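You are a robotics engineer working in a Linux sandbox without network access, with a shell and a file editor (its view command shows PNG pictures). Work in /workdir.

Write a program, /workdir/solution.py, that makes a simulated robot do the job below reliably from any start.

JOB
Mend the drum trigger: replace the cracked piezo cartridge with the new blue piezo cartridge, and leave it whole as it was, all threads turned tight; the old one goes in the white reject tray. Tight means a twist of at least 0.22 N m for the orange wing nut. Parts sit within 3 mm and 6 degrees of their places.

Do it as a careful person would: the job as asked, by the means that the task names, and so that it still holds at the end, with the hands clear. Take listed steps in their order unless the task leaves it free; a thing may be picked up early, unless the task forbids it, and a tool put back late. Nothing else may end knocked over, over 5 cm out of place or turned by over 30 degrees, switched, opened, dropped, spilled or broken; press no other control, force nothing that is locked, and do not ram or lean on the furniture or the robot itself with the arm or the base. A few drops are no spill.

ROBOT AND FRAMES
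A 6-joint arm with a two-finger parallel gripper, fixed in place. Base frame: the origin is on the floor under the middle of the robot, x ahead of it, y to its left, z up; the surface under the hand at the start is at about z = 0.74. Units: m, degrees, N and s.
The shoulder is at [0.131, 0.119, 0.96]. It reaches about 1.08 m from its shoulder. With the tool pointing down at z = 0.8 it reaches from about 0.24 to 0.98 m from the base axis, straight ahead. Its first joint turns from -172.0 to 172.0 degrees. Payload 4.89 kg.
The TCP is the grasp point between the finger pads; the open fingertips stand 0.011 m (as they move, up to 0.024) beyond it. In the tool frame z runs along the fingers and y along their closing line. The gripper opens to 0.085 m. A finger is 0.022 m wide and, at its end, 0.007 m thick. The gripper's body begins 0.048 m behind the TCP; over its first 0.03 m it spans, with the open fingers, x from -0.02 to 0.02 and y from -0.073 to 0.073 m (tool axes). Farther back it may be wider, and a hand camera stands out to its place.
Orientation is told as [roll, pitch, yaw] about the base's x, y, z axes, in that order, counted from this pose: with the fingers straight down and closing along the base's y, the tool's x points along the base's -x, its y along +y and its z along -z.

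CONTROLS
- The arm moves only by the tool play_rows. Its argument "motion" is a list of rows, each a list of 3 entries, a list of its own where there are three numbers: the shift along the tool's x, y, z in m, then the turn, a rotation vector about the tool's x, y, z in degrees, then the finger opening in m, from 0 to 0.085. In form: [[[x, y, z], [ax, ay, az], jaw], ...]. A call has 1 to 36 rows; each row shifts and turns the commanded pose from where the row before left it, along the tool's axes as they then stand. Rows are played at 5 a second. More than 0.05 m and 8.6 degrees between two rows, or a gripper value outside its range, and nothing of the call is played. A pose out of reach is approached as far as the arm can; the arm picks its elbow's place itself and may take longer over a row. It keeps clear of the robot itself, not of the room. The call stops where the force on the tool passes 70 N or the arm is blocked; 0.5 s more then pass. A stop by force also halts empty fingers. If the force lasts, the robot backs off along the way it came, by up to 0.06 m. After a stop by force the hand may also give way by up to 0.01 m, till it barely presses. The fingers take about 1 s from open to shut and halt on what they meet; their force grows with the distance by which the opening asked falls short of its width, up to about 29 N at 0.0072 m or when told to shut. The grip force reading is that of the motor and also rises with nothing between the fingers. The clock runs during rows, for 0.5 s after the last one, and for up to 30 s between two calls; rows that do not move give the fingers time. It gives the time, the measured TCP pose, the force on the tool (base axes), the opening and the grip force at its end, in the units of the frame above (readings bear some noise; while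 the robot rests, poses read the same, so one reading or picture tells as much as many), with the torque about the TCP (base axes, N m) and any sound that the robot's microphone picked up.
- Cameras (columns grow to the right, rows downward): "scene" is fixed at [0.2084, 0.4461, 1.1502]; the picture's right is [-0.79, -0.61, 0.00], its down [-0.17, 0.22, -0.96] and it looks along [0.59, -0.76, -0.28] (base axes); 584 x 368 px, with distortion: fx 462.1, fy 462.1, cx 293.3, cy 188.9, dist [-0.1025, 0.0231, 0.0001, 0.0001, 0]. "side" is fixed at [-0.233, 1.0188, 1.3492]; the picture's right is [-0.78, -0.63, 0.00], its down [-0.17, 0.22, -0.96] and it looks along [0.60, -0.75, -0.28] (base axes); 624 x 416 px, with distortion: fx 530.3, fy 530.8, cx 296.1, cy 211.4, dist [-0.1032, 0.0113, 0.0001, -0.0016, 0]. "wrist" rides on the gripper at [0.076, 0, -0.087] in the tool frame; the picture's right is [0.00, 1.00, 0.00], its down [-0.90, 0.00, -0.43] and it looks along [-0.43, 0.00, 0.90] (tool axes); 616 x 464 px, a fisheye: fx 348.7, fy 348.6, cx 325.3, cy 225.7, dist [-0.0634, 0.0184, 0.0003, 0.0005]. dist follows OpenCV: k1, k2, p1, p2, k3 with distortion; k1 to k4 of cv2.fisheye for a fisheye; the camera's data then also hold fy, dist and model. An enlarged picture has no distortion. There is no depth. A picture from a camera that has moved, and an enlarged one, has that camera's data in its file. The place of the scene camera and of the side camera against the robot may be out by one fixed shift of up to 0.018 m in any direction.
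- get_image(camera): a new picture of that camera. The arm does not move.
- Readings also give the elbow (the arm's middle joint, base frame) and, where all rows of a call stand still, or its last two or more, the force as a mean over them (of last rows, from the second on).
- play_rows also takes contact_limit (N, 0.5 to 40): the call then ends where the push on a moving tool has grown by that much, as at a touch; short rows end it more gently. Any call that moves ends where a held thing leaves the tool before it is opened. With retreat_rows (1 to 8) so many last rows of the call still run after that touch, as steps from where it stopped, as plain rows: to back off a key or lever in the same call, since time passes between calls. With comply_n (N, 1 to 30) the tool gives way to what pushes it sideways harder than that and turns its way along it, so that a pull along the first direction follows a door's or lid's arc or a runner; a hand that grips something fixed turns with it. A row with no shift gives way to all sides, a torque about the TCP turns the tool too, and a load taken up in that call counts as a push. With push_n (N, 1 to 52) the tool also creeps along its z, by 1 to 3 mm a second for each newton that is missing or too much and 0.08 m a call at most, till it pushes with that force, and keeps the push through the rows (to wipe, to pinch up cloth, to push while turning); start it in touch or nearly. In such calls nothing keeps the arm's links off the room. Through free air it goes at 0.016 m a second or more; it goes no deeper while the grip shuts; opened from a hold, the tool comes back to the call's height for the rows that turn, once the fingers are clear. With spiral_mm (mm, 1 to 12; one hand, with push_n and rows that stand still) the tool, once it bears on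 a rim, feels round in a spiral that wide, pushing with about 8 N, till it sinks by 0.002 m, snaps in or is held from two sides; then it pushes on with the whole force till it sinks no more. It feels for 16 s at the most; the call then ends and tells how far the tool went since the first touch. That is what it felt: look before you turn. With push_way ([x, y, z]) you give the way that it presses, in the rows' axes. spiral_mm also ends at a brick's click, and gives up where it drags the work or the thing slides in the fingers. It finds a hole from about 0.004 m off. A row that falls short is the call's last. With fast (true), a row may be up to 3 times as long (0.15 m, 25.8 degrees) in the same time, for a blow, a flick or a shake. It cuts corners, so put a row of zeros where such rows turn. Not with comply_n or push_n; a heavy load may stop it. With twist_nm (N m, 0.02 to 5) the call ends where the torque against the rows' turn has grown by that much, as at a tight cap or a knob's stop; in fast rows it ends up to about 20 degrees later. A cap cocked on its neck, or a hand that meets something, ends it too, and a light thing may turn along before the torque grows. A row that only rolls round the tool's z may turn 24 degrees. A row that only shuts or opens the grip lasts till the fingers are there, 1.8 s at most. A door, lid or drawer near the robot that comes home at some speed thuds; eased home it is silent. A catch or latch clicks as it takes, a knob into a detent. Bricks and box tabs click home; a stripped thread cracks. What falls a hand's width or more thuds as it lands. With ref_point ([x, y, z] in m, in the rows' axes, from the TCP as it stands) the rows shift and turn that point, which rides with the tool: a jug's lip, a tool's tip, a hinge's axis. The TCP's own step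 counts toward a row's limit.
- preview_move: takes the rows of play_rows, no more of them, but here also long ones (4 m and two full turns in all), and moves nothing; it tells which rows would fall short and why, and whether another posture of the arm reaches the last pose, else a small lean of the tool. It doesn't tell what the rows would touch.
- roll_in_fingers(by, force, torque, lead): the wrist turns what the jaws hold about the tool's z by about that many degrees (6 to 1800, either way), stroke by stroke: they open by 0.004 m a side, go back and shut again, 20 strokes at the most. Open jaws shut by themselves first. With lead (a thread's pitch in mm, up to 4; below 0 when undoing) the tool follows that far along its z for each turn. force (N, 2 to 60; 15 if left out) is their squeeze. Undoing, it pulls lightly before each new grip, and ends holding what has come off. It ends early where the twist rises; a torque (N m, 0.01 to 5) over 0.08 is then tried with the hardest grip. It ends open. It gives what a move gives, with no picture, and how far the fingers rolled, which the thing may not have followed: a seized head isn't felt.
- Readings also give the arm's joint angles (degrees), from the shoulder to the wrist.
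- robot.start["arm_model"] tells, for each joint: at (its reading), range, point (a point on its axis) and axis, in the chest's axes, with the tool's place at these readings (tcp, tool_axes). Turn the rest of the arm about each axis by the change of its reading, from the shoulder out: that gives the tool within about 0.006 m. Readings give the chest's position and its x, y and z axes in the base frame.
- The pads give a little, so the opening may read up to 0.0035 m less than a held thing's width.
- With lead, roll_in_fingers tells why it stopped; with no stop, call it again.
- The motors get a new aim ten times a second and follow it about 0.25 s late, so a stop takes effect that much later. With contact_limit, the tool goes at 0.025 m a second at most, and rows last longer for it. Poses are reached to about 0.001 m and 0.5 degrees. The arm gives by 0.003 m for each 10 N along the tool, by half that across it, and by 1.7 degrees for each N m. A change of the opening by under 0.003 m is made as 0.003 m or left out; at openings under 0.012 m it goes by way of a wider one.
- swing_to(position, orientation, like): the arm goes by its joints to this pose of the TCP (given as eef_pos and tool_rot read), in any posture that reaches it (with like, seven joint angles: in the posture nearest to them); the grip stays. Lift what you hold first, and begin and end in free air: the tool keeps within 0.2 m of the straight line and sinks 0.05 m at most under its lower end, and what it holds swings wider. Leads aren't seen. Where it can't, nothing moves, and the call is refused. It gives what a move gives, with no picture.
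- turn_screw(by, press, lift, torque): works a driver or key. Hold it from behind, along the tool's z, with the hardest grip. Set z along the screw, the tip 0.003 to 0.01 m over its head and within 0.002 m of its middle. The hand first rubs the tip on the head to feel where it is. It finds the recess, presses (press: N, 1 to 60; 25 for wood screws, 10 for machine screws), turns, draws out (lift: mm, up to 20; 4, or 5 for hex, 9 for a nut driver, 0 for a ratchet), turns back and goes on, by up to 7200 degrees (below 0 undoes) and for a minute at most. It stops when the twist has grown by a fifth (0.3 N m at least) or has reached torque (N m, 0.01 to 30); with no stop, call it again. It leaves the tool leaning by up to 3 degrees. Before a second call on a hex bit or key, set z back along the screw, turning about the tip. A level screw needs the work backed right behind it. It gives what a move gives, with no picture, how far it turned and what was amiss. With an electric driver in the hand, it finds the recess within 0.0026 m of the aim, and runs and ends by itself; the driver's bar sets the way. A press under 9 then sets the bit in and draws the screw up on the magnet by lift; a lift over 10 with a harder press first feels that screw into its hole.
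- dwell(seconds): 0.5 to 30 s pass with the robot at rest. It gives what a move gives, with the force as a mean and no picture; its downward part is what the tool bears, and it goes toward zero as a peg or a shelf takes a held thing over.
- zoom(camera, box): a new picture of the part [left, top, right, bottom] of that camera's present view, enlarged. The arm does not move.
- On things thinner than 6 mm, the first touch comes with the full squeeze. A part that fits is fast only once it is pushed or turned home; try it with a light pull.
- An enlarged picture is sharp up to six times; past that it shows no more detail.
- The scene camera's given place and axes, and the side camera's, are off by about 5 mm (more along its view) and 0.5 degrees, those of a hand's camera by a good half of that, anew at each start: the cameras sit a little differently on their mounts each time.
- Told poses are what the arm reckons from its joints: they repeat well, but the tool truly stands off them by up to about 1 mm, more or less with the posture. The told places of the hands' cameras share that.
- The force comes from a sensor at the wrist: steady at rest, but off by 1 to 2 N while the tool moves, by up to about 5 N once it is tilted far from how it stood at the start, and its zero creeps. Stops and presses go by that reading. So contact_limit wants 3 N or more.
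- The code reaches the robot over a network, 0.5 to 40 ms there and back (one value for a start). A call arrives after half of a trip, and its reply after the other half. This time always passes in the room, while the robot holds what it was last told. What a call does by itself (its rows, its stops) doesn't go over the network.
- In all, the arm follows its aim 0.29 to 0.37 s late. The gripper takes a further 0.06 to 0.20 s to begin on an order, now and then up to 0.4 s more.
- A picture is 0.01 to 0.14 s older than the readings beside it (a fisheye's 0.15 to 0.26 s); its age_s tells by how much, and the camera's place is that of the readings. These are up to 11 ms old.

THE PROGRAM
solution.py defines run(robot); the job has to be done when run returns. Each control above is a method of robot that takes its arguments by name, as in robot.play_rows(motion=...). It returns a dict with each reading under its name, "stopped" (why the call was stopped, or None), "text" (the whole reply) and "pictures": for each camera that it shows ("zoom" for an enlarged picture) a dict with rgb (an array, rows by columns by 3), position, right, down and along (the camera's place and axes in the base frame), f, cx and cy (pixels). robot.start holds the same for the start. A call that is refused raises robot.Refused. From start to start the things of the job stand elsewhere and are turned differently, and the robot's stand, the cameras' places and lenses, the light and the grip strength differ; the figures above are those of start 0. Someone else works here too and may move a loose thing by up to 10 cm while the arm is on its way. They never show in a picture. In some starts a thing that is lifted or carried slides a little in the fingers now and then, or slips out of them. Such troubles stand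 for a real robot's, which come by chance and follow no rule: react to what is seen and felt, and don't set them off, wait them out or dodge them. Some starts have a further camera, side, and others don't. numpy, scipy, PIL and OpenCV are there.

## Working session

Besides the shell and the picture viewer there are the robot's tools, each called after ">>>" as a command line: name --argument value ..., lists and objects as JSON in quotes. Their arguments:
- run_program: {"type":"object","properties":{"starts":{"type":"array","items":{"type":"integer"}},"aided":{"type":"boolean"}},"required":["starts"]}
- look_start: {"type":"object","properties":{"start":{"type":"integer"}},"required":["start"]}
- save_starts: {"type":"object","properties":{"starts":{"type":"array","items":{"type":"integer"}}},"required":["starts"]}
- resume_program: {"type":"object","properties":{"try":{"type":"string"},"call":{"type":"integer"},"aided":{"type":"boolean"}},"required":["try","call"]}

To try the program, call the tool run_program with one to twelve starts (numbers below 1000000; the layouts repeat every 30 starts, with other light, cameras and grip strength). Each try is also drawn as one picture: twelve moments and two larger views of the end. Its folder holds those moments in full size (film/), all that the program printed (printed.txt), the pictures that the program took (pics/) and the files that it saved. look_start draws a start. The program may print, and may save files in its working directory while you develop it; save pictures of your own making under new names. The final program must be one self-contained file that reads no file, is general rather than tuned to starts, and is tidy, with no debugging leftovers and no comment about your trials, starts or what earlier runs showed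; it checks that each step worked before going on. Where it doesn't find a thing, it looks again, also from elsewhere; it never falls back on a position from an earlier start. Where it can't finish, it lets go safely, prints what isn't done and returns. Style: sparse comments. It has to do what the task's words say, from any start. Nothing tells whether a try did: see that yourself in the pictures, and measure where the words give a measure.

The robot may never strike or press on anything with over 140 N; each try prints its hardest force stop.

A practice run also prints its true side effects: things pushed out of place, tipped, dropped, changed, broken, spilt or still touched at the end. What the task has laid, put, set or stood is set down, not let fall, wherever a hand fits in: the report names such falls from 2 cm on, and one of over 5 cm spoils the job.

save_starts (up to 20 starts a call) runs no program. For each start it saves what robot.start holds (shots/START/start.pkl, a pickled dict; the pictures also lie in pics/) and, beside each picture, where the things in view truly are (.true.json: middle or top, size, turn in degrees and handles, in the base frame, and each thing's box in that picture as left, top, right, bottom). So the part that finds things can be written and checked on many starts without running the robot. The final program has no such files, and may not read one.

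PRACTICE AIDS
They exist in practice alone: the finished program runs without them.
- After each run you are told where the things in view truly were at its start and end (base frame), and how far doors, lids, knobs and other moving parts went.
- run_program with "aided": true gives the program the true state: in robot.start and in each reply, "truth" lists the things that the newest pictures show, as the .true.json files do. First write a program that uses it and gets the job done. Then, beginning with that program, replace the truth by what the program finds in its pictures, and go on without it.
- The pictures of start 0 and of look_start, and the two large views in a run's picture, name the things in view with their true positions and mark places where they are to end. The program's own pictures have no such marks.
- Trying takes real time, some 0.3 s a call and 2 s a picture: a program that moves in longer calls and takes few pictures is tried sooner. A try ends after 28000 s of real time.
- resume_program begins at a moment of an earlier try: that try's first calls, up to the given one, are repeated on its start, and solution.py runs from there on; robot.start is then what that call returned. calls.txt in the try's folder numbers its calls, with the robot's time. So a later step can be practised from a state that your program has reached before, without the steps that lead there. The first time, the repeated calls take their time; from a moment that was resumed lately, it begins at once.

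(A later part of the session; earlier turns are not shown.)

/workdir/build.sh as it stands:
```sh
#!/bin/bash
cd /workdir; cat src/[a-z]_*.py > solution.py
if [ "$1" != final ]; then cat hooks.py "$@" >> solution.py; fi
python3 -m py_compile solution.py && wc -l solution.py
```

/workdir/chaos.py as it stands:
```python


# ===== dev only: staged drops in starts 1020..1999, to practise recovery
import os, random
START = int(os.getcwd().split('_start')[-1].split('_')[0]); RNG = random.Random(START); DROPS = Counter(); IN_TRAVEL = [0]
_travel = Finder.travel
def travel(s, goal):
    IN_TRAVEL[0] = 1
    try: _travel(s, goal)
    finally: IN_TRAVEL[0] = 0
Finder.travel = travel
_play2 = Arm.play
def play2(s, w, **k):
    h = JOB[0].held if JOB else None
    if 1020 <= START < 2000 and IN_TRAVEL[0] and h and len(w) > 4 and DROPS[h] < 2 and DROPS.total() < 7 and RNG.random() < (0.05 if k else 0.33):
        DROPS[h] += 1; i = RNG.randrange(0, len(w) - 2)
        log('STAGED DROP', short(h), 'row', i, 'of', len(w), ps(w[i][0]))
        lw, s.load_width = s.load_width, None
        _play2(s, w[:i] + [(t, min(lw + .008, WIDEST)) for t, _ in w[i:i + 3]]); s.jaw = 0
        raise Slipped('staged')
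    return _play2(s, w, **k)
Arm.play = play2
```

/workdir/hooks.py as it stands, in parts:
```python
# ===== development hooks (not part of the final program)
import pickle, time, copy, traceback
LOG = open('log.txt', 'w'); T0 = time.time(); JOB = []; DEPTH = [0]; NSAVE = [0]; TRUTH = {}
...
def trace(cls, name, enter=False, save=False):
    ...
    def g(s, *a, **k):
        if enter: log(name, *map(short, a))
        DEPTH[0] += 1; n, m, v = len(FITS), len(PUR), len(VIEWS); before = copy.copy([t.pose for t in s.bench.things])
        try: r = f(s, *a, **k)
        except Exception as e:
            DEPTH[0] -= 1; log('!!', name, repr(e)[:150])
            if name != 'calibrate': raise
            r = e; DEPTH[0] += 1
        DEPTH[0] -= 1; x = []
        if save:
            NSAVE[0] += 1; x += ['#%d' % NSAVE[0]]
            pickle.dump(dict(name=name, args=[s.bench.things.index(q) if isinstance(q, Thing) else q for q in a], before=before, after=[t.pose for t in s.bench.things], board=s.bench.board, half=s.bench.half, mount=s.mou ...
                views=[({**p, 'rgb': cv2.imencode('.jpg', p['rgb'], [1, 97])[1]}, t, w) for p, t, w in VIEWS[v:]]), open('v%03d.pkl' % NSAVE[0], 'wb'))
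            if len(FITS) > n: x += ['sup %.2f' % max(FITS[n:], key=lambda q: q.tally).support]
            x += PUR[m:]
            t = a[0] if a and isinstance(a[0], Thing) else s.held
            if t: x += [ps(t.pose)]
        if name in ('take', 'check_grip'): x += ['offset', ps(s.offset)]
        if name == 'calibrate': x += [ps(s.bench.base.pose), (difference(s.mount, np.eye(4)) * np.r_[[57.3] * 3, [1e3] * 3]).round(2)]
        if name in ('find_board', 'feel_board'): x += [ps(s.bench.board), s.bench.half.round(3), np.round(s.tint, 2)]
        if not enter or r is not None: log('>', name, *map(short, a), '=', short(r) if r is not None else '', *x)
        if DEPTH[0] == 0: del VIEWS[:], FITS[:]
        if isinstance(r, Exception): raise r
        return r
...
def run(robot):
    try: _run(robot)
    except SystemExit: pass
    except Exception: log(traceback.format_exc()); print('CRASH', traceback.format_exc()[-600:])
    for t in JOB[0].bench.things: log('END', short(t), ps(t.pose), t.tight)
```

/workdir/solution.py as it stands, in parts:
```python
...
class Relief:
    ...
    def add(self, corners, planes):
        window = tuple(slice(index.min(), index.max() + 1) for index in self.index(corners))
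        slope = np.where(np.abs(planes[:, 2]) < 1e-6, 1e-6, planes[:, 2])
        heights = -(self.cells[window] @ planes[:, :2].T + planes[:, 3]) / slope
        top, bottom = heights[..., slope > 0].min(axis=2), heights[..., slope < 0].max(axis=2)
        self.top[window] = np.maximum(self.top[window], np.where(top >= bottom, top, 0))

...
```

>>> run_program --starts '[0,8,12,18,1021,1025,1026,1027]'

```text
start 0: the program ran to its end; ended at 40 s after 27 calls; force stops 0; side effects: none; picture: runs/016_start0/film.png
truly, at the start (base frame, m): blue piezo cartridge middle [0.605, -0.114, 0.757], turned 25.0 degrees; yellow cushion cap middle [0.765, -0.09, 0.784], turned -90.0 degrees; strike plate middle [0.765, -0.09, 0.798], turned -90.0 degrees; black rubber pad middle [0.765, -0.09, 0.809], turned -90.0 degrees; orange wing nut middle [0.765, -0.018, 0.825], turned -90.0 degrees; orange wing nut middle [0.766, -0.162, 0.825], turned -90.0 degrees; cracked piezo cartridge middle [0.765, -0.09, 0.771], turned -90.0 degrees; scrap top [0.795, -0.315, 0.753], turned -90.0 degrees; trigger base middle [0.765, -0.09, 0.791], turned -90.0 degrees; repair board middle [0.735, -0.09, 0.744], turned -90.0 degrees; white reject tray middle [0.795, -0.315, 0.76], turned -90.0 degrees
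truly, at the end (base frame, m): blue piezo cartridge middle [0.605, -0.114, 0.757], turned 25.0 degrees; yellow cushion cap middle [0.765, -0.09, 0.784], turned -90.0 degrees; strike plate middle [0.765, -0.09, 0.798], turned -90.0 degrees; black rubber pad middle [0.765, -0.09, 0.809], turned -90.0 degrees; orange wing nut middle [0.765, -0.018, 0.825], turned -90.0 degrees; orange wing nut middle [0.766, -0.162, 0.825], turned -90.0 degrees; cracked piezo cartridge middle [0.765, -0.09, 0.771], turned -90.0 degrees; scrap top [0.795, -0.315, 0.753], turned -90.0 degrees; trigger base middle [0.765, -0.09, 0.791], turned -90.0 degrees; repair board middle [0.735, -0.09, 0.744], turned -90.0 degrees; white reject tray middle [0.795, -0.315, 0.76], turned -90.0 degrees; trigger leaflet middle [1.099, -0.116, 0.873], turned -83.0 degrees; blue cloth middle [0.821, -0.121, 0.523], its own corners [[0.752, 0.061, 0.516], [0.914, 0.003, 0.516], [0.849, -0.289, 0.516], [0.711, -0.237, 0.518]], 49% lying open
CRASH           ~~~~~^^^
  File "solution.py", line 1394, in get_bearings
    self.calibrate()
    ~~~~~~~~~~~~~~^^
  File "solution.py", line 1618, in g
    if isinstance(r, Exception): raise r
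                                 ^^^^^^^
  File "solution.py", line 1599, in g
    try: r = f(s, *a, **k)
             ~^^^^^^^^^^^^
  File "solution.py", line 1166, in calibrate
    stencils = [view.stencil("red") for view in views]
                ~~~~~~~~~~~~^^^^^^^
  File "solution.py", line 438, in stencil
    twin = copy(self)
TypeError: 'module' object is not callable. Did you mean: 'copy.copy(...)'?

start 8: the program ran to its end; ended at 56 s after 39 calls; force stops 0; side effects: none; picture: runs/016_start8/film.png
truly, at the start (base frame, m): blue piezo cartridge middle [0.597, -0.177, 0.748], turned -123.0 degrees; yellow cushion cap middle [0.815, -0.09, 0.784], turned -90.0 degrees; strike plate middle [0.815, -0.09, 0.798], turned -90.0 degrees; black rubber pad middle [0.815, -0.09, 0.809], turned -90.0 degrees; orange wing nut middle [0.815, -0.018, 0.825], turned -90.0 degrees; orange wing nut middle [0.816, -0.162, 0.825], turned -90.0 degrees; cracked piezo cartridge middle [0.815, -0.09, 0.771], turned -90.0 degrees; scrap top [0.845, -0.315, 0.753], turned -90.0 degrees
truly, at the end (base frame, m): blue piezo cartridge middle [0.597, -0.177, 0.748], turned -123.0 degrees; yellow cushion cap middle [0.815, -0.09, 0.784], turned -90.0 degrees; strike plate middle [0.815, -0.09, 0.798], turned -90.0 degrees; black rubber pad middle [0.815, -0.09, 0.809], turned -90.0 degrees; orange wing nut middle [0.815, -0.018, 0.825], turned -90.0 degrees; orange wing nut middle [0.816, -0.162, 0.825], turned -90.0 degrees; cracked piezo cartridge middle [0.815, -0.09, 0.771], turned -90.0 degrees; scrap top [0.845, -0.315, 0.753], turned -90.0 degrees; trigger base middle [0.815, -0.09, 0.791], turned -90.0 degrees; repair board middle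 [0.785, -0.09, 0.744], turned -90.0 degrees; white reject tray middle [0.845, -0.315, 0.76], turned -90.0 degrees; trigger leaflet middle [1.15, -0.062, 0.873], turned -80.0 degrees; blue cloth middle [0.871, -0.121, 0.523], its own corners [[0.802, 0.061, 0.516], [0.964, 0.003, 0.516], [0.899, -0.289, 0.516], [0.761, -0.237, 0.518]], 49% lying open
CRASH           ~~~~~^^^
  File "solution.py", line 1394, in get_bearings
    self.calibrate()
    ~~~~~~~~~~~~~~^^
  File "solution.py", line 1618, in g
    if isinstance(r, Exception): raise r
                                 ^^^^^^^
  File "solution.py", line 1599, in g
    try: r = f(s, *a, **k)
             ~^^^^^^^^^^^^
  File "solution.py", line 1166, in calibrate
    stencils = [view.stencil("red") for view in views]
                ~~~~~~~~~~~~^^^^^^^
  File "solution.py", line 438, in stencil
    twin = copy(self)
TypeError: 'module' object is not callable. Did you mean: 'copy.copy(...)'?

start 12: the program ran to its end; ended at 39 s after 27 calls; force stops 0; side effects: none; picture: runs/016_start12/film.png
truly, at the start (base frame, m): blue piezo cartridge middle [0.667, -0.279, 0.757], turned -94.0 degrees; yellow cushion cap middle [0.815, -0.04, 0.784], turned -90.0 degrees; strike plate middle [0.815, -0.04, 0.798], turned -90.0 degrees; black rubber pad middle [0.815, -0.04, 0.809], turned -90.0 degrees; orange wing nut middle [0.815, 0.032, 0.825], turned -90.0 degrees; orange wing nut middle [0.815, -0.112, 0.825], turned -90.0 degrees; cracked piezo cartridge middle [0.815, -0.04, 0.771], turned -90.0 degrees; scrap top [0.845, -0.265, 0.753], turned -90.0 degrees; repair board middle [0.785, -0.04, 0.744], turned -90.0 degrees; trigger base middle [0.815, -0.04, 0.791], turned -90.0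 degrees
truly, at the end (base frame, m): blue piezo cartridge middle [0.667, -0.279, 0.757], turned -94.0 degrees; yellow cushion cap middle [0.815, -0.04, 0.784], turned -90.0 degrees; strike plate middle [0.815, -0.04, 0.798], turned -90.0 degrees; black rubber pad middle [0.815, -0.04, 0.809], turned -90.0 degrees; orange wing nut middle [0.815, 0.032, 0.825], turned -90.0 degrees; orange wing nut middle [0.815, -0.112, 0.825], turned -90.0 degrees; cracked piezo cartridge middle [0.815, -0.04, 0.771], turned -90.0 degrees; scrap top [0.845, -0.265, 0.753], turned -90.0 degrees; trigger base middle [0.815, -0.04, 0.791], turned -90.0 degrees; repair board middle [0.785, -0.04, 0.744], turned -90.0 degrees; white reject tray middle [0.845, -0.265, 0.76], turned -90.0 degrees; trigger leaflet middle [1.112, -0.063, 0.873], turned -103.0 degrees; blue cloth middle [0.871, -0.071, 0.523], its own corners [[0.802, 0.11, 0.516], [0.964, 0.053, 0.516], [0.899, -0.239, 0.516], [0.761, -0.187, 0.518]], 49% lying open
CRASH           ~~~~~^^^
  File "solution.py", line 1394, in get_bearings
    self.calibrate()
    ~~~~~~~~~~~~~~^^
  File "solution.py", line 1618, in g
    if isinstance(r, Exception): raise r
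                                 ^^^^^^^
  File "solution.py", line 1599, in g
    try: r = f(s, *a, **k)
             ~^^^^^^^^^^^^
  File "solution.py", line 1166, in calibrate
    stencils = [view.stencil("red") for view in views]
                ~~~~~~~~~~~~^^^^^^^
  File "solution.py", line 438, in stencil
    twin = copy(self)
TypeError: 'module' object is not callable. Did you mean: 'copy.copy(...)'?

start 18: the program ran to its end; ended at 42 s after 27 calls; force stops 0; side effects: none; picture: runs/016_start18/film.png
truly, at the start (base frame, m): blue piezo cartridge middle [0.504, -0.254, 0.748], turned -48.0 degrees; yellow cushion cap middle [0.715, -0.04, 0.784], turned -90.0 degrees; strike plate middle [0.715, -0.04, 0.798], turned -90.0 degrees; black rubber pad middle [0.715, -0.04, 0.809], turned -90.0 degrees; orange wing nut middle [0.715, 0.032, 0.825], turned -90.0 degrees; orange wing nut middle [0.715, -0.112, 0.825], turned -90.0 degrees; scrap top [0.745, -0.265, 0.753], turned -90.0 degrees
truly, at the end (base frame, m): blue piezo cartridge middle [0.504, -0.254, 0.748], turned -48.0 degrees; yellow cushion cap middle [0.715, -0.04, 0.784], turned -90.0 degrees; strike plate middle [0.715, -0.04, 0.798], turned -90.0 degrees; black rubber pad middle [0.715, -0.04, 0.809], turned -90.0 degrees; orange wing nut middle [0.715, 0.032, 0.825], turned -90.0 degrees; orange wing nut middle [0.715, -0.112, 0.825], turned -90.0 degrees; scrap top [0.745, -0.265, 0.753], turned -90.0 degrees; trigger base middle [0.715, -0.04, 0.791], turned -90.0 degrees; repair board middle [0.685, -0.04, 0.744], turned -90.0 degrees; white reject tray middle [0.745, -0.265, 0.76], turned -90.0 degrees; trigger leaflet middle [1.025, -0.06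, 0.873], turned -83.0 degrees
truly, parts that move: brown carton left bottom flap turns from 90 (shut) to 0 (open) degrees: 0 at the start, 0 to 0 on the way, 0 at the end
CRASH           ~~~~~^^^
  File "solution.py", line 1394, in get_bearings
    self.calibrate()
    ~~~~~~~~~~~~~~^^
  File "solution.py", line 1618, in g
    if isinstance(r, Exception): raise r
                                 ^^^^^^^
  File "solution.py", line 1599, in g
    try: r = f(s, *a, **k)
             ~^^^^^^^^^^^^
  File "solution.py", line 1166, in calibrate
    stencils = [view.stencil("red") for view in views]
                ~~~~~~~~~~~~^^^^^^^
  File "solution.py", line 438, in stencil
    twin = copy(self)
TypeError: 'module' object is not callable. Did you mean: 'copy.copy(...)'?

start 1021: the program ran to its end; ended at 40 s after 27 calls; force stops 0; side effects: none; picture: runs/016_start1021/film.png
truly, at the start (base frame, m): blue piezo cartridge middle [0.503, -0.277, 0.757], turned -51.0 degrees; yellow cushion cap middle [0.615, -0.04, 0.784], turned -90.0 degrees; strike plate middle [0.615, -0.04, 0.798], turned -90.0 degrees; black rubber pad middle [0.615, -0.04, 0.809], turned -90.0 degrees; orange wing nut middle [0.615, 0.032, 0.825], turned -90.0 degrees; orange wing nut middle [0.615, -0.112, 0.825], turned -90.0 degrees; cracked piezo cartridge middle [0.615, -0.04, 0.771], turned -90.0 degrees; scrap top [0.645, -0.265, 0.753], turned -90.0 degrees; white reject tray middle [0.645, -0.265, 0.76], turned -90.0 degrees; repair board middle [0.585, -0.04, 0.744], turned -90.0 degrees; trigger base middle [0.615, -0.04, 0.791], turned -90.0 degrees
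truly, at the end (base frame, m): blue piezo cartridge middle [0.503, -0.277, 0.757], turned -51.0 degrees; yellow cushion cap middle [0.615, -0.04, 0.784], turned -90.0 degrees; strike plate middle [0.615, -0.04, 0.798], turned -90.0 degrees; black rubber pad middle [0.615, -0.04, 0.809], turned -90.0 degrees; orange wing nut middle [0.615, 0.032, 0.825], turned -90.0 degrees; orange wing nut middle [0.615, -0.112, 0.825], turned -90.0 degrees; cracked piezo cartridge middle [0.615, -0.04, 0.771], turned -90.0 degrees; scrap top [0.645, -0.265, 0.753], turned -90.0 degrees; trigger base middle [0.615, -0.04, 0.791], turned -90.0 degrees; repair board middle [0.585, -0.04, 0.744], turned -90.0 degrees; white reject tray middle [0.645, -0.265, 0.76], turned -90.0 degrees; trigger leaflet middle [0.952, -0.026, 0.873], turned -98.0 degrees
CRASH           ~~~~~^^^
  File "solution.py", line 1394, in get_bearings
    self.calibrate()
    ~~~~~~~~~~~~~~^^
  File "solution.py", line 1618, in g
    if isinstance(r, Exception): raise r
                                 ^^^^^^^
  File "solution.py", line 1599, in g
    try: r = f(s, *a, **k)
             ~^^^^^^^^^^^^
  File "solution.py", line 1166, in calibrate
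    stencils = [view.stencil("red") for view in views]
                ~~~~~~~~~~~~^^^^^^^
  File "solution.py", line 438, in stencil
    twin = copy(self)
TypeError: 'module' object is not callable. Did you mean: 'copy.copy(...)'?

start 1025: the program ran to its end; ended at 39 s after 27 calls; force stops 0; side effects: none; picture: runs/016_start1025/film.png
truly, at the start (base frame, m): blue piezo cartridge middle [0.58, -0.274, 0.756], turned -117.0 degrees; yellow cushion cap middle [0.765, -0.09, 0.784], turned -90.0 degrees; strike plate middle [0.765, -0.09, 0.798], turned -90.0 degrees; black rubber pad middle [0.765, -0.09, 0.809], turned -90.0 degrees; orange wing nut middle [0.765, -0.018, 0.825], turned -90.0 degrees; orange wing nut middle [0.766, -0.162, 0.825], turned -90.0 degrees; cracked piezo cartridge middle [0.765, -0.09, 0.771], turned -90.0 degrees; scrap top [0.795, -0.315, 0.753], turned -90.0 degrees; trigger base middle [0.765, -0.09, 0.791], turned -90.0 degrees; repair board middle [0.735, -0.09, 0.744], turned -90.0 degrees; white reject tray middle [0.795, -0.315, 0.76], turned -90.0 degrees
truly, at the end (base frame, m): blue piezo cartridge middle [0.58, -0.274, 0.756], turned -117.0 degrees; yellow cushion cap middle [0.765, -0.09, 0.784], turned -90.0 degrees; strike plate middle [0.765, -0.09, 0.798], turned -90.0 degrees; black rubber pad middle [0.765, -0.09, 0.809], turned -90.0 degrees; orange wing nut middle [0.765, -0.018, 0.825], turned -90.0 degrees; orange wing nut middle [0.766, -0.162, 0.825], turned -90.0 degrees; cracked piezo cartridge middle [0.765, -0.09, 0.771], turned -90.0 degrees; scrap top [0.795, -0.315, 0.753], turned -90.0 degrees; trigger base middle [0.765, -0.09, 0.791], turned -90.0 degrees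; repair board middle [0.735, -0.09, 0.744], turned -90.0 degrees; white reject tray middle [0.795, -0.315, 0.76], turned -90.0 degrees; trigger leaflet middle [1.077, -0.103, 0.873], turned -106.0 degrees; blue cloth middle [0.821, -0.121, 0.523], its own corners [[0.752, 0.061, 0.516], [0.914, 0.003, 0.516], [0.849, -0.289, 0.516], [0.711, -0.237, 0.518]], 49% lying open
CRASH           ~~~~~^^^
  File "solution.py", line 1394, in get_bearings
    self.calibrate()
    ~~~~~~~~~~~~~~^^
  File "solution.py", line 1618, in g
    if isinstance(r, Exception): raise r
                                 ^^^^^^^
  File "solution.py", line 1599, in g
    try: r = f(s, *a, **k)
             ~^^^^^^^^^^^^
  File "solution.py", line 1166, in calibrate
    stencils = [view.stencil("red") for view in views]
                ~~~~~~~~~~~~^^^^^^^
  File "solution.py", line 438, in stencil
    twin = copy(self)
TypeError: 'module' object is not callable. Did you mean: 'copy.copy(...)'?

start 1026: the program ran to its end; ended at 41 s after 27 calls; force stops 0; side effects: none; picture: runs/016_start1026/film.png
truly, at the start (base frame, m): blue piezo cartridge middle [0.641, -0.237, 0.757], turned -173.0 degrees; yellow cushion cap middle [0.715, -0.04, 0.784], turned -90.0 degrees; strike plate middle [0.715, -0.04, 0.798], turned -90.0 degrees; black rubber pad middle [0.715, -0.04, 0.809], turned -90.0 degrees; orange wing nut middle [0.715, 0.032, 0.825], turned -90.0 degrees; orange wing nut middle [0.715, -0.112, 0.825], turned -90.0 degrees; cracked piezo cartridge middle [0.715, -0.04, 0.771], turned -90.0 degrees; scrap top [0.745, -0.265, 0.753], turned -90.0 degrees
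truly, at the end (base frame, m): blue piezo cartridge middle [0.641, -0.237, 0.757], turned -173.0 degrees; yellow cushion cap middle [0.715, -0.04, 0.784], turned -90.0 degrees; strike plate middle [0.715, -0.04, 0.798], turned -90.0 degrees; black rubber pad middle [0.715, -0.04, 0.809], turned -90.0 degrees; orange wing nut middle [0.715, 0.032, 0.825], turned -90.0 degrees; orange wing nut middle [0.715, -0.112, 0.825], turned -90.0 degrees; cracked piezo cartridge middle [0.715, -0.04, 0.771], turned -90.0 degrees; scrap top [0.745, -0.265, 0.753], turned -90.0 degrees; trigger base middle [0.715, -0.04, 0.791], turned -90.0 degrees; repair board middle [0.685, -0.04, 0.744], turned -90.0 degrees; white reject tray middle [0.745, -0.265, 0.76], turned -90.0 degrees; trigger leaflet middle [1.047, -0.023, 0.873], turned -80.0 degrees
truly, parts that move: brown carton left bottom flap turns from 90 (shut) to 0 (open) degrees: 0 at the start, 0 to 0 on the way, 0 at the end
CRASH           ~~~~~^^^
  File "solution.py", line 1394, in get_bearings
    self.calibrate()
    ~~~~~~~~~~~~~~^^
  File "solution.py", line 1618, in g
    if isinstance(r, Exception): raise r
                                 ^^^^^^^
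  File "solution.py", line 1599, in g
    try: r = f(s, *a, **k)
             ~^^^^^^^^^^^^
  File "solution.py", line 1166, in calibrate
    stencils = [view.stencil("red") for view in views]
                ~~~~~~~~~~~~^^^^^^^
  File "solution.py", line 438, in stencil
    twin = copy(self)
TypeError: 'module' object is not callable. Did you mean: 'copy.copy(...)'?

start 1027: the program ran to its end; ended at 44 s after 29 calls; force stops 0; side effects: none; picture: runs/016_start1027/film.png
truly, at the start (base frame, m): blue piezo cartridge middle [0.561, -0.21, 0.757], turned 19.0 degrees; yellow cushion cap middle [0.715, -0.09, 0.784], turned -90.0 degrees; strike plate middle [0.715, -0.09, 0.798], turned -90.0 degrees; black rubber pad middle [0.715, -0.09, 0.809], turned -90.0 degrees; orange wing nut middle [0.715, -0.018, 0.825], turned -90.0 degrees; orange wing nut middle [0.716, -0.162, 0.825], turned -90.0 degrees; cracked piezo cartridge middle [0.715, -0.09, 0.771], turned -90.0 degrees; scrap top [0.745, -0.315, 0.753], turned -90.0 degrees
truly, at the end (base frame, m): blue piezo cartridge middle [0.561, -0.21, 0.757], turned 19.0 degrees; yellow cushion cap middle [0.715, -0.09, 0.784], turned -90.0 degrees; strike plate middle [0.715, -0.09, 0.798], turned -90.0 degrees; black rubber pad middle [0.715, -0.09, 0.809], turned -90.0 degrees; orange wing nut middle [0.715, -0.018, 0.825], turned -90.0 degrees; orange wing nut middle [0.716, -0.162, 0.825], turned -90.0 degrees; cracked piezo cartridge middle [0.715, -0.09, 0.771], turned -90.0 degrees; scrap top [0.745, -0.315, 0.753], turned -90.0 degrees; trigger base middle [0.715, -0.09, 0.791], turned -90.0 degrees; repair board middle [0.685, -0.09, 0.744], turned -90.0 degrees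; white reject tray middle [0.745, -0.315, 0.76], turned -90.0 degrees; trigger leaflet middle [1.039, -0.08, 0.873], turned -89.0 degrees; blue cloth middle [0.771, -0.121, 0.523], its own corners [[0.702, 0.06, 0.516], [0.864, 0.003, 0.516], [0.799, -0.289, 0.516], [0.661, -0.237, 0.518]], 49% lying open
CRASH           ~~~~~^^^
  File "solution.py", line 1394, in get_bearings
    self.calibrate()
    ~~~~~~~~~~~~~~^^
  File "solution.py", line 1618, in g
    if isinstance(r, Exception): raise r
                                 ^^^^^^^
  File "solution.py", line 1599, in g
    try: r = f(s, *a, **k)
             ~^^^^^^^^^^^^
  File "solution.py", line 1166, in calibrate
    stencils = [view.stencil("red") for view in views]
                ~~~~~~~~~~~~^^^^^^^
  File "solution.py", line 438, in stencil
    twin = copy(self)
TypeError: 'module' object is not callable. Did you mean: 'copy.copy(...)'?
```

```bash
cd /workdir && sed -i 's/import pickle, time, copy, traceback/import pickle, time, traceback/; s/copy.copy(\[t.pose for t in s.bench.things\])/[t.pose for t in s.bench.things]/; s/traceback.format_exc()\[-600:\]/traceback.format_exc()[-120:]/' hooks.py && ./build.sh chaos.py && cat > lint.py <<'E'
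import ast,builtins,sys,collections
src=open('solution.py').read();t=ast.parse(src)
bound=set(dir(builtins));used=collections.Counter();attrs=set();aused=collections.Counter();top=collections.Counter()
for n in ast.walk(t):
    if isinstance(n,ast.Name): (used.update([n.id]) if isinstance(n.ctx,ast.Load) else bound.add(n.id))
    elif isinstance(n,(ast.FunctionDef,ast.ClassDef)): bound.add(n.name);attrs.add(n.name)
    elif isinstance(n,ast.arg): bound.add(n.arg)
    elif isinstance(n,ast.alias): bound.add((n.asname or n.name).split('.')[0])
    elif isinstance(n,ast.ExceptHandler) and n.name: bound.add(n.name)
    elif isinstance(n,ast.Attribute):
        if isinstance(n.ctx,ast.Store): attrs.add(n.attr)
        elif isinstance(n.value,(ast.Name,ast.Attribute)) and getattr(n.value,'id',getattr(n.value,'attr','')) in('self','arm','bench','view','part','thing','nut','relief','shape'): aused[n.attr]+=1
        aused[n.attr]+=0
print('undefined',[u for u in used if u not in bound],'attrs',[a for a,c in aused.items() if c and a not in attrs and a not in bound])
print('unused',[n.name for n in ast.walk(t) if isinstance(n,ast.FunctionDef) and n.name not in used and n.name not in aused and n.name not in('run','__init__')],[x.id for n in t.body if isinstance(n,ast.Assign) for x in ast.walk(n) if isinstance(x,ast.Name) and isinstance(x.ctx,ast.Store) and x.id not in used])
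E
python3 lint.py
```

```text
1683 solution.py
undefined [] attrs []
unused [] ['TRUTH']
```

>>> run_program --starts '[0,8,12,18,1021,1025,1026,1027]'

```text
start 0: the program ran to its end; ended at 1212 s after 795 calls; force stops 0; side effects: none; picture: runs/017_start0/film.png
truly, at the start (base frame, m): blue piezo cartridge middle [0.605, -0.114, 0.757], turned 25.0 degrees; yellow cushion cap middle [0.765, -0.09, 0.784], turned -90.0 degrees; strike plate middle [0.765, -0.09, 0.798], turned -90.0 degrees; black rubber pad middle [0.765, -0.09, 0.809], turned -90.0 degrees; orange wing nut middle [0.765, -0.018, 0.825], turned -90.0 degrees; orange wing nut middle [0.766, -0.162, 0.825], turned -90.0 degrees; cracked piezo cartridge middle [0.765, -0.09, 0.771], turned -90.0 degrees; scrap top [0.795, -0.315, 0.753], turned -90.0 degrees; trigger base middle [0.765, -0.09, 0.791], turned -90.0 degrees; repair board middle [0.735, -0.09, 0.744], turned -90.0 degrees; white reject tray middle [0.795, -0.315, 0.76], turned -90.0 degrees
truly, at the end (base frame, m): blue piezo cartridge middle [0.765, -0.089, 0.771], turned 24.0 degrees; yellow cushion cap middle [0.765, -0.09, 0.784], turned -91.0 degrees; strike plate middle [0.766, -0.089, 0.798], turned -91.0 degrees; black rubber pad middle [0.765, -0.089, 0.809], turned -91.0 degrees; orange wing nut middle [0.766, -0.017, 0.825], turned 1.0 degrees; orange wing nut middle [0.764, -0.161, 0.825], turned -172.0 degrees; cracked piezo cartridge middle [0.796, -0.314, 0.761], turned -90.0 degrees; scrap top [0.795, -0.314, 0.753], turned -90.0 degrees; trigger base middle [0.765, -0.089, 0.791], turned -91.0 degrees; repair board middle [0.735, -0.089, 0.744], turned -90.0 degrees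; white reject tray middle [0.795, -0.314, 0.76], turned -90.0 degrees; trigger leaflet middle [1.099, -0.116, 0.873], turned -83.0 degrees; blue cloth middle [0.821, -0.121, 0.523], its own corners [[0.752, 0.061, 0.516], [0.914, 0.003, 0.516], [0.849, -0.289, 0.516], [0.711, -0.237, 0.518]], 49% lying open; nine-volt battery middle [0.748, 0.18, 0.548], turned -93.0 degrees
truly, parts that move: brown carton back bottom flap turns from 90 (shut) to 0 (open) degrees: 0 at the start, 0 to 0 on the way, 0 at the end
The trigger is mended and the cracked cartridge is in the tray.

start 8: the program ran to its end; ended at 1150 s after 787 calls; force stops 0; side effects: none; picture: runs/017_start8/film.png
truly, at the start (base frame, m): blue piezo cartridge middle [0.597, -0.177, 0.748], turned -123.0 degrees; yellow cushion cap middle [0.815, -0.09, 0.784], turned -90.0 degrees; strike plate middle [0.815, -0.09, 0.798], turned -90.0 degrees; black rubber pad middle [0.815, -0.09, 0.809], turned -90.0 degrees; orange wing nut middle [0.815, -0.018, 0.825], turned -90.0 degrees; orange wing nut middle [0.816, -0.162, 0.825], turned -90.0 degrees; cracked piezo cartridge middle [0.815, -0.09, 0.771], turned -90.0 degrees; scrap top [0.845, -0.315, 0.753], turned -90.0 degrees
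truly, at the end (base frame, m): blue piezo cartridge middle [0.814, -0.091, 0.771], turned -79.0 degrees; yellow cushion cap middle [0.815, -0.091, 0.784], turned -90.0 degrees; strike plate middle [0.814, -0.09, 0.798], turned -91.0 degrees; black rubber pad middle [0.814, -0.091, 0.809], turned -90.0 degrees; orange wing nut middle [0.815, -0.018, 0.825], turned -169.0 degrees; orange wing nut middle [0.814, -0.162, 0.825], turned -170.0 degrees; cracked piezo cartridge middle [0.844, -0.316, 0.761], turned -91.0 degrees; scrap top [0.845, -0.315, 0.753], turned -90.0 degrees; trigger base middle [0.815, -0.09, 0.791], turned -90.0 degrees; repair board middle [0.785, -0.09, 0.744], turned -90.0 degrees; white reject tray middle [0.845, -0.315, 0.76], turned -90.0 degrees; trigger leaflet middle [1.15, -0.062, 0.873], turned -80.0 degrees; blue cloth middle [0.871, -0.121, 0.523], its own corners [[0.802, 0.061, 0.516], [0.964, 0.003, 0.516], [0.899, -0.289, 0.516], [0.761, -0.237, 0.518]], 49% lying open
truly, parts that move: brown carton back bottom flap turns from 90 (shut) to 0 (open) degrees: 0 at the start, 0 to 0 on the way, 0 at the end
The trigger is mended and the cracked cartridge is in the tray.

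start 12: the program ran to its end; ended at 1139 s after 766 calls; force stops 0; side effects: none; picture: runs/017_start12/film.png
truly, at the start (base frame, m): blue piezo cartridge middle [0.667, -0.279, 0.757], turned -94.0 degrees; yellow cushion cap middle [0.815, -0.04, 0.784], turned -90.0 degrees; strike plate middle [0.815, -0.04, 0.798], turned -90.0 degrees; black rubber pad middle [0.815, -0.04, 0.809], turned -90.0 degrees; orange wing nut middle [0.815, 0.032, 0.825], turned -90.0 degrees; orange wing nut middle [0.815, -0.112, 0.825], turned -90.0 degrees; cracked piezo cartridge middle [0.815, -0.04, 0.771], turned -90.0 degrees; scrap top [0.845, -0.265, 0.753], turned -90.0 degrees; repair board middle [0.785, -0.04, 0.744], turned -90.0 degrees; trigger base middle [0.815, -0.04, 0.791], turned -90.0 degrees
truly, at the end (base frame, m): blue piezo cartridge middle [0.814, -0.04, 0.771], turned -91.0 degrees; yellow cushion cap middle [0.815, -0.04, 0.784], turned -89.0 degrees; strike plate middle [0.815, -0.039, 0.798], turned -90.0 degrees; black rubber pad middle [0.815, -0.039, 0.809], turned -90.0 degrees; orange wing nut middle [0.815, 0.033, 0.825], turned -175.0 degrees; orange wing nut middle [0.814, -0.111, 0.825], turned -176.0 degrees; cracked piezo cartridge middle [0.845, -0.266, 0.761], turned -88.0 degrees; scrap top [0.845, -0.265, 0.753], turned -90.0 degrees; trigger base middle [0.815, -0.039, 0.791], turned -90.0 degrees; repair board middle [0.785, -0.04, 0.744], turned -90.0 degrees; white reject tray middle [0.845, -0.265, 0.76], turned -90.0 degrees; trigger leaflet middle [1.112, -0.063, 0.873], turned -103.0 degrees; blue cloth middle [0.871, -0.071, 0.523], its own corners [[0.802, 0.11, 0.516], [0.964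, 0.053, 0.516], [0.899, -0.239, 0.516], [0.761, -0.187, 0.518]], 49% lying open; nine-volt battery middle [0.798, 0.23, 0.548], turned -93.0 degrees
truly, parts that move: brown carton back bottom flap turns from 90 (shut) to 0 (open) degrees: 0 at the start, 0 to 0 on the way, 0 at the end
The trigger is mended and the cracked cartridge is in the tray.

start 18: the program ran to its end; ended at 1194 s after 762 calls; force stops 0; side effects: none; picture: runs/017_start18/film.png
truly, at the start (base frame, m): blue piezo cartridge middle [0.504, -0.254, 0.748], turned -48.0 degrees; yellow cushion cap middle [0.715, -0.04, 0.784], turned -90.0 degrees; strike plate middle [0.715, -0.04, 0.798], turned -90.0 degrees; black rubber pad middle [0.715, -0.04, 0.809], turned -90.0 degrees; orange wing nut middle [0.715, 0.032, 0.825], turned -90.0 degrees; orange wing nut middle [0.715, -0.112, 0.825], turned -90.0 degrees; scrap top [0.745, -0.265, 0.753], turned -90.0 degrees
truly, at the end (base frame, m): blue piezo cartridge middle [0.713, -0.04, 0.771], turned 13.0 degrees; yellow cushion cap middle [0.713, -0.04, 0.784], turned -90.0 degrees; strike plate middle [0.713, -0.04, 0.798], turned -89.0 degrees; black rubber pad middle [0.713, -0.039, 0.809], turned -90.0 degrees; orange wing nut middle [0.713, 0.033, 0.825], turned -177.0 degrees; orange wing nut middle [0.713, -0.111, 0.825], turned -165.0 degrees; cracked piezo cartridge middle [0.745, -0.266, 0.761], turned -90.0 degrees; scrap top [0.745, -0.265, 0.753], turned -90.0 degrees; trigger base middle [0.713, -0.039, 0.791], turned -90.0 degrees; repair board middle [0.685, -0.04, 0.744], turned -90.0 degrees; white reject tray middle [0.745, -0.265, 0.76], turned -90.0 degrees; trigger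 leaflet middle [1.025, -0.06, 0.873], turned -83.0 degrees
truly, parts that move: brown carton left bottom flap turns from 90 (shut) to 0 (open) degrees: 0 at the start, 0 to 0 on the way, 0 at the end; brown carton back bottom flap turns from 90 (shut) to 0 (open) degrees: 0 at the start, 0 to 0 on the way, 0 at the end
The trigger is mended and the cracked cartridge is in the tray.

start 1021: the program ran to its end; ended at 1399 s after 910 calls; force stops 0; side effects: none; picture: runs/017_start1021/film.png
truly, at the start (base frame, m): blue piezo cartridge middle [0.503, -0.277, 0.757], turned -51.0 degrees; yellow cushion cap middle [0.615, -0.04, 0.784], turned -90.0 degrees; strike plate middle [0.615, -0.04, 0.798], turned -90.0 degrees; black rubber pad middle [0.615, -0.04, 0.809], turned -90.0 degrees; orange wing nut middle [0.615, 0.032, 0.825], turned -90.0 degrees; orange wing nut middle [0.615, -0.112, 0.825], turned -90.0 degrees; cracked piezo cartridge middle [0.615, -0.04, 0.771], turned -90.0 degrees; scrap top [0.645, -0.265, 0.753], turned -90.0 degrees; white reject tray middle [0.645, -0.265, 0.76], turned -90.0 degrees; repair board middle [0.585, -0.04, 0.744], turned -90.0 degrees; trigger base middle [0.615, -0.04, 0.791], turned -90.0 degrees
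truly, at the end (base frame, m): blue piezo cartridge middle [0.612, -0.039, 0.771], turned -34.0 degrees; yellow cushion cap middle [0.612, -0.04, 0.784], turned -90.0 degrees; strike plate middle [0.613, -0.039, 0.798], turned -91.0 degrees; black rubber pad middle [0.613, -0.039, 0.809], turned -91.0 degrees; orange wing nut middle [0.613, 0.033, 0.825], turned -173.0 degrees; orange wing nut middle [0.611, -0.111, 0.825], turned 175.0 degrees; cracked piezo cartridge middle [0.64, -0.266, 0.761], turned -89.0 degrees; scrap top [0.645, -0.265, 0.753], turned -90.0 degrees; trigger base middle [0.612, -0.039, 0.791], turned -91.0 degrees; repair board middle [0.585, -0.04, 0.744], turned -90.0 degrees; white reject tray middle [0.645, -0.265, 0.76], turned -90.0 degrees; trigger leaflet middle [0.952, -0.026, 0.873], turned -98.0 degrees
Setback in remove second wing nut - staged
Setback in remove strike plate - staged
Setback in remove cracked cartridge - staged
Setback in install new cartridge - staged
Setback in install strike plate - staged
The trigger is mended and the cracked cartridge is in the tray.

start 1025: the program ran to its end; ended at 884 s after 559 calls; force stops 0; side effects: none; picture: runs/017_start1025/film.png
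truly, at the start (base frame, m): blue piezo cartridge middle [0.58, -0.274, 0.756], turned -117.0 degrees; yellow cushion cap middle [0.765, -0.09, 0.784], turned -90.0 degrees; strike plate middle [0.765, -0.09, 0.798], turned -90.0 degrees; black rubber pad middle [0.765, -0.09, 0.809], turned -90.0 degrees; orange wing nut middle [0.765, -0.018, 0.825], turned -90.0 degrees; orange wing nut middle [0.766, -0.162, 0.825], turned -90.0 degrees; cracked piezo cartridge middle [0.765, -0.09, 0.771], turned -90.0 degrees; scrap top [0.795, -0.315, 0.753], turned -90.0 degrees; trigger base middle [0.765, -0.09, 0.791], turned -90.0 degrees; repair board middle [0.735, -0.09, 0.744], turned -90.0 degrees; white reject tray middle [0.795, -0.315, 0.76], turned -90.0 degrees
truly, at the end (base frame, m): blue piezo cartridge middle [0.764, -0.09, 0.771], turned -25.0 degrees; yellow cushion cap middle [0.764, -0.091, 0.784], turned -86.0 degrees; strike plate middle [0.764, -0.09, 0.798], turned -90.0 degrees; black rubber pad middle [0.705, -0.088, 0.756], turned -90.0 degrees; orange wing nut middle [0.764, 0.061, 0.758], turned -96.0 degrees; orange wing nut middle [0.732, -0.211, 0.758], turned -91.0 degrees; cracked piezo cartridge middle [0.796, -0.316, 0.761], turned -90.0 degrees; scrap top [0.796, -0.314, 0.753], turned -90.0 degrees; trigger base middle [0.765, -0.09, 0.791], turned -90.0 degrees; repair board middle [0.735, -0.089, 0.744], turned -90.0 degrees; white reject tray middle [0.796, -0.314, 0.76], turned -90.0 degrees; trigger leaflet middle [1.077, -0.103, 0.873], turned -106.0 degrees; blue cloth middle [0.821, -0.121, 0.523], its own corners [[0.752, 0.061, 0.516], [0.914, 0.003, 0.516], [0.849, -0.289, 0.516], [0.711, -0.237, 0.518]], 49% lying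 open
truly, parts that move: brown carton back bottom flap turns from 90 (shut) to 0 (open) degrees: 0 at the start, 0 to 0 on the way, 0 at the end
Setback in remove second wing nut - staged
Setback in install strike plate - the strike plate is not where it was
Setback in install strike plate - staged
Setback in install rubber pad - the rubber pad is not where it was
Setback in install rubber pad - staged
Setback in install rubber pad - the fingers find no room round it
Setback in install rubber pad - the fingers find no room round it
Setback in install rubber pad - the fingers find no room round it
Setback in install rubber pad - the fingers find no room round it
Setback in install rubber pad - the fingers find no room round it
Setback in install rubber pad - the fingers find no room round it
Setback in install rubber pad - the fingers find no room round it
Not done: the rubber pad is not in its seat; the first wing nut is not in its seat; the second wing nut is not in its seat

start 1026: the program ran to its end; ended at 2600 s after 1587 calls; force stops 0; side effects: dt base was pushed out of place; picture: runs/017_start1026/film.png
truly, at the start (base frame, m): blue piezo cartridge middle [0.641, -0.237, 0.757], turned -173.0 degrees; yellow cushion cap middle [0.715, -0.04, 0.784], turned -90.0 degrees; strike plate middle [0.715, -0.04, 0.798], turned -90.0 degrees; black rubber pad middle [0.715, -0.04, 0.809], turned -90.0 degrees; orange wing nut middle [0.715, 0.032, 0.825], turned -90.0 degrees; orange wing nut middle [0.715, -0.112, 0.825], turned -90.0 degrees; cracked piezo cartridge middle [0.715, -0.04, 0.771], turned -90.0 degrees; scrap top [0.745, -0.265, 0.753], turned -90.0 degrees
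truly, at the end (base frame, m): blue piezo cartridge middle [0.7, -0.303, 0.757], turned 148.0 degrees; yellow cushion cap middle [0.833, -0.051, 0.783], turned -122.0 degrees; strike plate middle [0.834, -0.05, 0.796], turned -121.0 degrees; black rubber pad middle [0.835, -0.05, 0.807], turned -121.0 degrees; orange wing nut middle [0.874, 0.011, 0.825], turned -6.0 degrees; orange wing nut middle [0.712, -0.161, 0.758], turned -129.0 degrees; cracked piezo cartridge middle [0.831, -0.051, 0.77], turned -123.0 degrees; scrap top [0.892, -0.274, 0.749], turned -112.0 degrees; trigger base middle [0.833, -0.051, 0.79], turned -121.0 degrees; trigger leaflet middle [1.047, -0.023, 0.873], turned -80.0 degrees; repair board middle [0.684, -0.039, 0.744], turned -90.0 degrees; white reject tray middle [0.893, -0.274, 0.756], turned -112.0 degrees
truly, parts that move: brown carton left bottom flap turns from 90 (shut) to 0 (open) degrees: 0 at the start, 0 to 0 on the way, 0 at the end; brown carton left wall turns from 90 (shut) to 0 (open) degrees: 2 at the start, 2 to 2 on the way, 2 at the end
Setback in remove second wing nut - staged
Setback in remove rubber pad - the hand did not arrive
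Setback in remove rubber pad - the fingers did not close on it
Setback in remove rubber pad - the hand did not arrive
Setback in remove rubber pad - the hand did not arrive
Setback in remove second wing nut - the fingers did not close on its hub
Setback in remove first wing nut - the hand did not arrive
DEV CAP

start 1027: the program ran to its end; ended at 2547 s after 1539 calls; force stops 0; side effects: none; picture: runs/017_start1027/film.png
truly, at the start (base frame, m): blue piezo cartridge middle [0.561, -0.21, 0.757], turned 19.0 degrees; yellow cushion cap middle [0.715, -0.09, 0.784], turned -90.0 degrees; strike plate middle [0.715, -0.09, 0.798], turned -90.0 degrees; black rubber pad middle [0.715, -0.09, 0.809], turned -90.0 degrees; orange wing nut middle [0.715, -0.018, 0.825], turned -90.0 degrees; orange wing nut middle [0.716, -0.162, 0.825], turned -90.0 degrees; cracked piezo cartridge middle [0.715, -0.09, 0.771], turned -90.0 degrees; scrap top [0.745, -0.315, 0.753], turned -90.0 degrees
truly, at the end (base frame, m): blue piezo cartridge middle [0.716, -0.089, 0.771], turned 11.0 degrees; yellow cushion cap middle [0.717, -0.089, 0.784], turned -80.0 degrees; strike plate middle [0.657, -0.089, 0.768], turned -90.0 degrees; black rubber pad middle [0.638, -0.09, 0.756], turned -90.0 degrees; orange wing nut middle [0.716, 0.059, 0.758], turned -90.0 degrees; orange wing nut middle [0.655, -0.23, 0.758], turned -92.0 degrees; cracked piezo cartridge middle [0.741, -0.314, 0.761], turned -91.0 degrees; scrap top [0.746, -0.314, 0.753], turned -90.0 degrees; trigger base middle [0.716, -0.089, 0.791], turned -90.0 degrees; repair board middle [0.686, -0.089, 0.744], turned -90.0 degrees; white reject tray middle [0.746, -0.314, 0.76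], turned -90.0 degrees; trigger leaflet middle [1.039, -0.08, 0.873], turned -89.0 degrees; blue cloth middle [0.771, -0.121, 0.523], its own corners [[0.702, 0.06, 0.516], [0.864, 0.003, 0.516], [0.799, -0.289, 0.516], [0.661, -0.237, 0.518]], 49% lying open
truly, parts that move: brown carton back bottom flap turns from 90 (shut) to 0 (open) degrees: 0 at the start, 0 to 0 on the way, 0 at the end
Setback in remove second wing nut - staged
Setback in remove rubber pad - staged
Setback in remove strike plate - staged
Setback in remove cracked cartridge - staged
Setback in install rubber pad - staged
Setback in install strike plate - staged
Setback in install strike plate - it slipped out of the fingers
Setback in install strike plate - it is not in sight
Setback in install strike plate - it is not in sight
Setback in install strike plate - it is not in sight
Setback in install strike plate - it is not in sight
Setback in install strike plate - it is not in sight
Setback in install strike plate - it is not in sight
Not done: the strike plate is not in its seat; the rubber pad is not in its seat; the first wing nut is not in its seat; the second wing nut is not in its seat
```

```bash
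cd /workdir && cp -r src src_v017; for s in 0 8 12 18 1021; do echo "== $s"; grep "turn_home.*= " runs/017_start$s/log.txt | cut -c13-50 | tr '\n' ' '; echo; grep "confirm base\|^ *[0-9]*| *[0-9]*  [a-z]* [a-z]*$" runs/017_start$s/log.txt | sed 's/.*confirm base = \(T\|F\)[a-z]* #[0-9]* sup \([0-9.]*\).*\[\([0-9.]*\) \([-0-9.]*\) .*y\(.*\)/(\3,\4,\5)/; s/^ *[0-9]*| *[0-9]*  //' | tr '\n' ' ' | cut -c1-900; echo; done; grep -A22 "turn_home first$" runs/017_start18/log.txt | cut -c1-170 | head -14
```

```text
== 0
 > turn_home first = 0.46  > turn_home second = 0.52 
search base (764.8,-90.0,90.3) remove second (764.8,-89.8,90.1) remove first (764.8,-89.1,90.1) remove pad (764.8,-89.3,90.1) remove plate (764.8,-89.5,90.1) remove cap (764.8,-89.5,90.1) remove cracked (764.8,-89.4,90.1) install new (765.0,-89.6,90.1) (765.0,-89.5,90.1) install cap (765.0,-89.4,90.1) (764.9,-89.5,90.2) install plate (765.3,-89.6,90.1) (765.0,-89.6,90.1) install pad (765.0,-89.6,90.1) (764.9,-89.5,90.1) install first (764.6,-89.3,90.1) (765.1,-89.4,90.1) tighten first (765.1,-89.6,89.7) (764.8,-89.7,89.7) install second (765.1,-89.0,89.7) (765.1,-89.2,89.6) tighten second (764.6,-88.8,89.0) (764.8,-88.9,89.0) 

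== 8
 > turn_home first = 0.46  > turn_home second = 0.44 
search base (815.0,-90.5,90.0) remove second (814.9,-90.8,89.9) remove first (815.3,-91.0,89.9) remove pad (815.0,-90.8,89.9) remove plate (815.1,-90.4,89.8) remove cap (815.1,-90.6,89.9) remove cracked (815.0,-90.5,89.8) install new (815.3,-90.7,89.9) (815.2,-90.0,89.9) install cap (815.3,-90.8,89.9) (815.1,-90.7,89.9) install plate (815.7,-91.2,89.8) (815.4,-90.5,89.9) install pad (815.8,-91.2,90.0) (815.0,-90.4,89.9) install first (814.4,-90.3,89.9) (815.2,-91.0,89.9) tighten first (814.7,-90.8,89.9) (814.7,-90.5,89.9) install second (815.6,-90.1,89.9) (814.9,-90.3,90.0) tighten second (814.5,-90.1,89.3) (814.5,-90.2,89.3) 

== 12
 > turn_home first = 0.52  > turn_home second = 0.59 
search base (815.1,-40.0,90.6) remove second (815.5,-40.4,90.6) remove first (815.4,-39.7,90.7) remove pad (815.4,-40.0,90.7) remove plate (815.4,-39.8,90.7) remove cap (815.6,-39.8,90.7) remove cracked (815.3,-39.9,90.7) install new (815.5,-40.1,90.8) (815.5,-39.8,90.8) install cap (815.5,-40.0,90.7) (815.4,-39.8,90.7) install plate (816.0,-39.6,90.6) (815.7,-39.8,90.7) install pad (816.0,-39.7,90.8) (815.3,-40.0,90.7) install first (815.7,-39.7,90.7) (815.1,-39.8,90.9) tighten first (814.9,-39.8,90.7) (815.3,-39.8,90.7) install second (814.7,-40.3,90.7) (815.1,-39.8,90.7) tighten second (814.7,-39.3,89.9) (814.9,-39.7,89.9) 

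== 18
 > turn_home first = 0.49  > turn_home second = 0.43 
search base (714.6,-39.9,90.1) remove second (714.9,-39.7,90.0) remove first (714.6,-39.6,90.1) remove pad (714.8,-39.7,90.0) remove plate (714.7,-39.5,90.0) remove cap (714.9,-39.8,90.0) remove cracked (714.9,-39.8,90.0) install new (715.0,-39.8,90.0) (714.7,-39.6,90.0) install cap (714.8,-39.9,90.0) (714.8,-39.8,90.1) install plate (715.4,-40.0,89.9) (715.0,-39.8,90.1) install pad (715.3,-40.1,90.6) (714.6,-39.9,90.0) install first (714.1,-39.6,90.0) (713.3,-39.0,90.9) tighten first (713.6,-38.7,90.5) (713.7,-39.0,90.4) install second (714.0,-38.0,90.4) (713.5,-39.0,90.4) tighten second (713.2,-38.7,89.9) (713.1,-38.8,89.8) 

== 1021
 > turn_home first = 0.43  > turn_home second = 0.52 
search base (614.6,-39.6,90.4) remove second (614.3,-40.6,90.3) remove first (614.1,-40.4,90.4) remove pad (614.2,-40.5,90.5) remove plate (614.3,-40.1,90.5) remove cap (614.1,-39.4,90.5) remove cracked (614.1,-39.9,90.4) install new (614.3,-40.1,90.4) remove new (614.0,-39.9,90.5) install new (614.2,-40.4,90.5) (613.4,-40.2,90.4) install cap (613.5,-40.3,90.5) (613.3,-40.3,90.4) install plate (613.2,-40.2,90.5) install plate (613.7,-40.3,90.4) (613.2,-40.3,90.5) install pad (614.2,-40.3,90.5) (613.3,-40.4,90.5) install first (613.2,-40.2,90.4) (613.3,-40.1,90.9) tighten first (612.9,-39.4,90.4) (613.1,-40.0,90.4) install second (613.1,-39.5,90.4) install second (613.2,-39.1,90.4) (612.9,-40.0,90.4) tighten second (611.9,-38.8,89.1) (612.0,-39.5,89.2) 

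  777| 483   turn_home first
  784| 485      twist 0.01 yaw 91 z 846.9 w 48.0
  901| 569      stop {'twist_nm': 0.22} stopped in row 4: the torque grew by the at [712.2  33.8 840.7] 56.3 goal [711.9  33.  841.2] F [-0.2, 0.0, 0.1] Tz -0.18 w 0.0156
  908| 577      twist 0.11 yaw 43 z 840.7 w 15.9
  914| 585      twist 0.14 yaw 29 z 840.7 w 15.9
  920| 593      twist 0.19 yaw 15 z 840.6 w 15.9
  927| 601      twist 0.30 yaw 1 z 840.6 w 15.9
  933| 610      twist 0.33 yaw -12 z 840.5 w 15.9
  940| 618      twist 0.50 yaw -23 z 840.5 w 15.9
  940| 618   > turn_home first = 0.49
  948| 622   > confirm base = True #85 sup 0.95 1.0 [713.6 -38.7 748.7] t0.1 y90.5
  957| 627   > inspect first [713  33 825] = True #86 sup 0.97 0.97 0.95 0.97 [712.6 33.2 825.4] t0.0 y3.4
  957| 627  take_stock
  965| 631   > confirm base = True #87 sup 0.90 1.0 [713.7 -39.0 748.7] t0.1 y90.4
```

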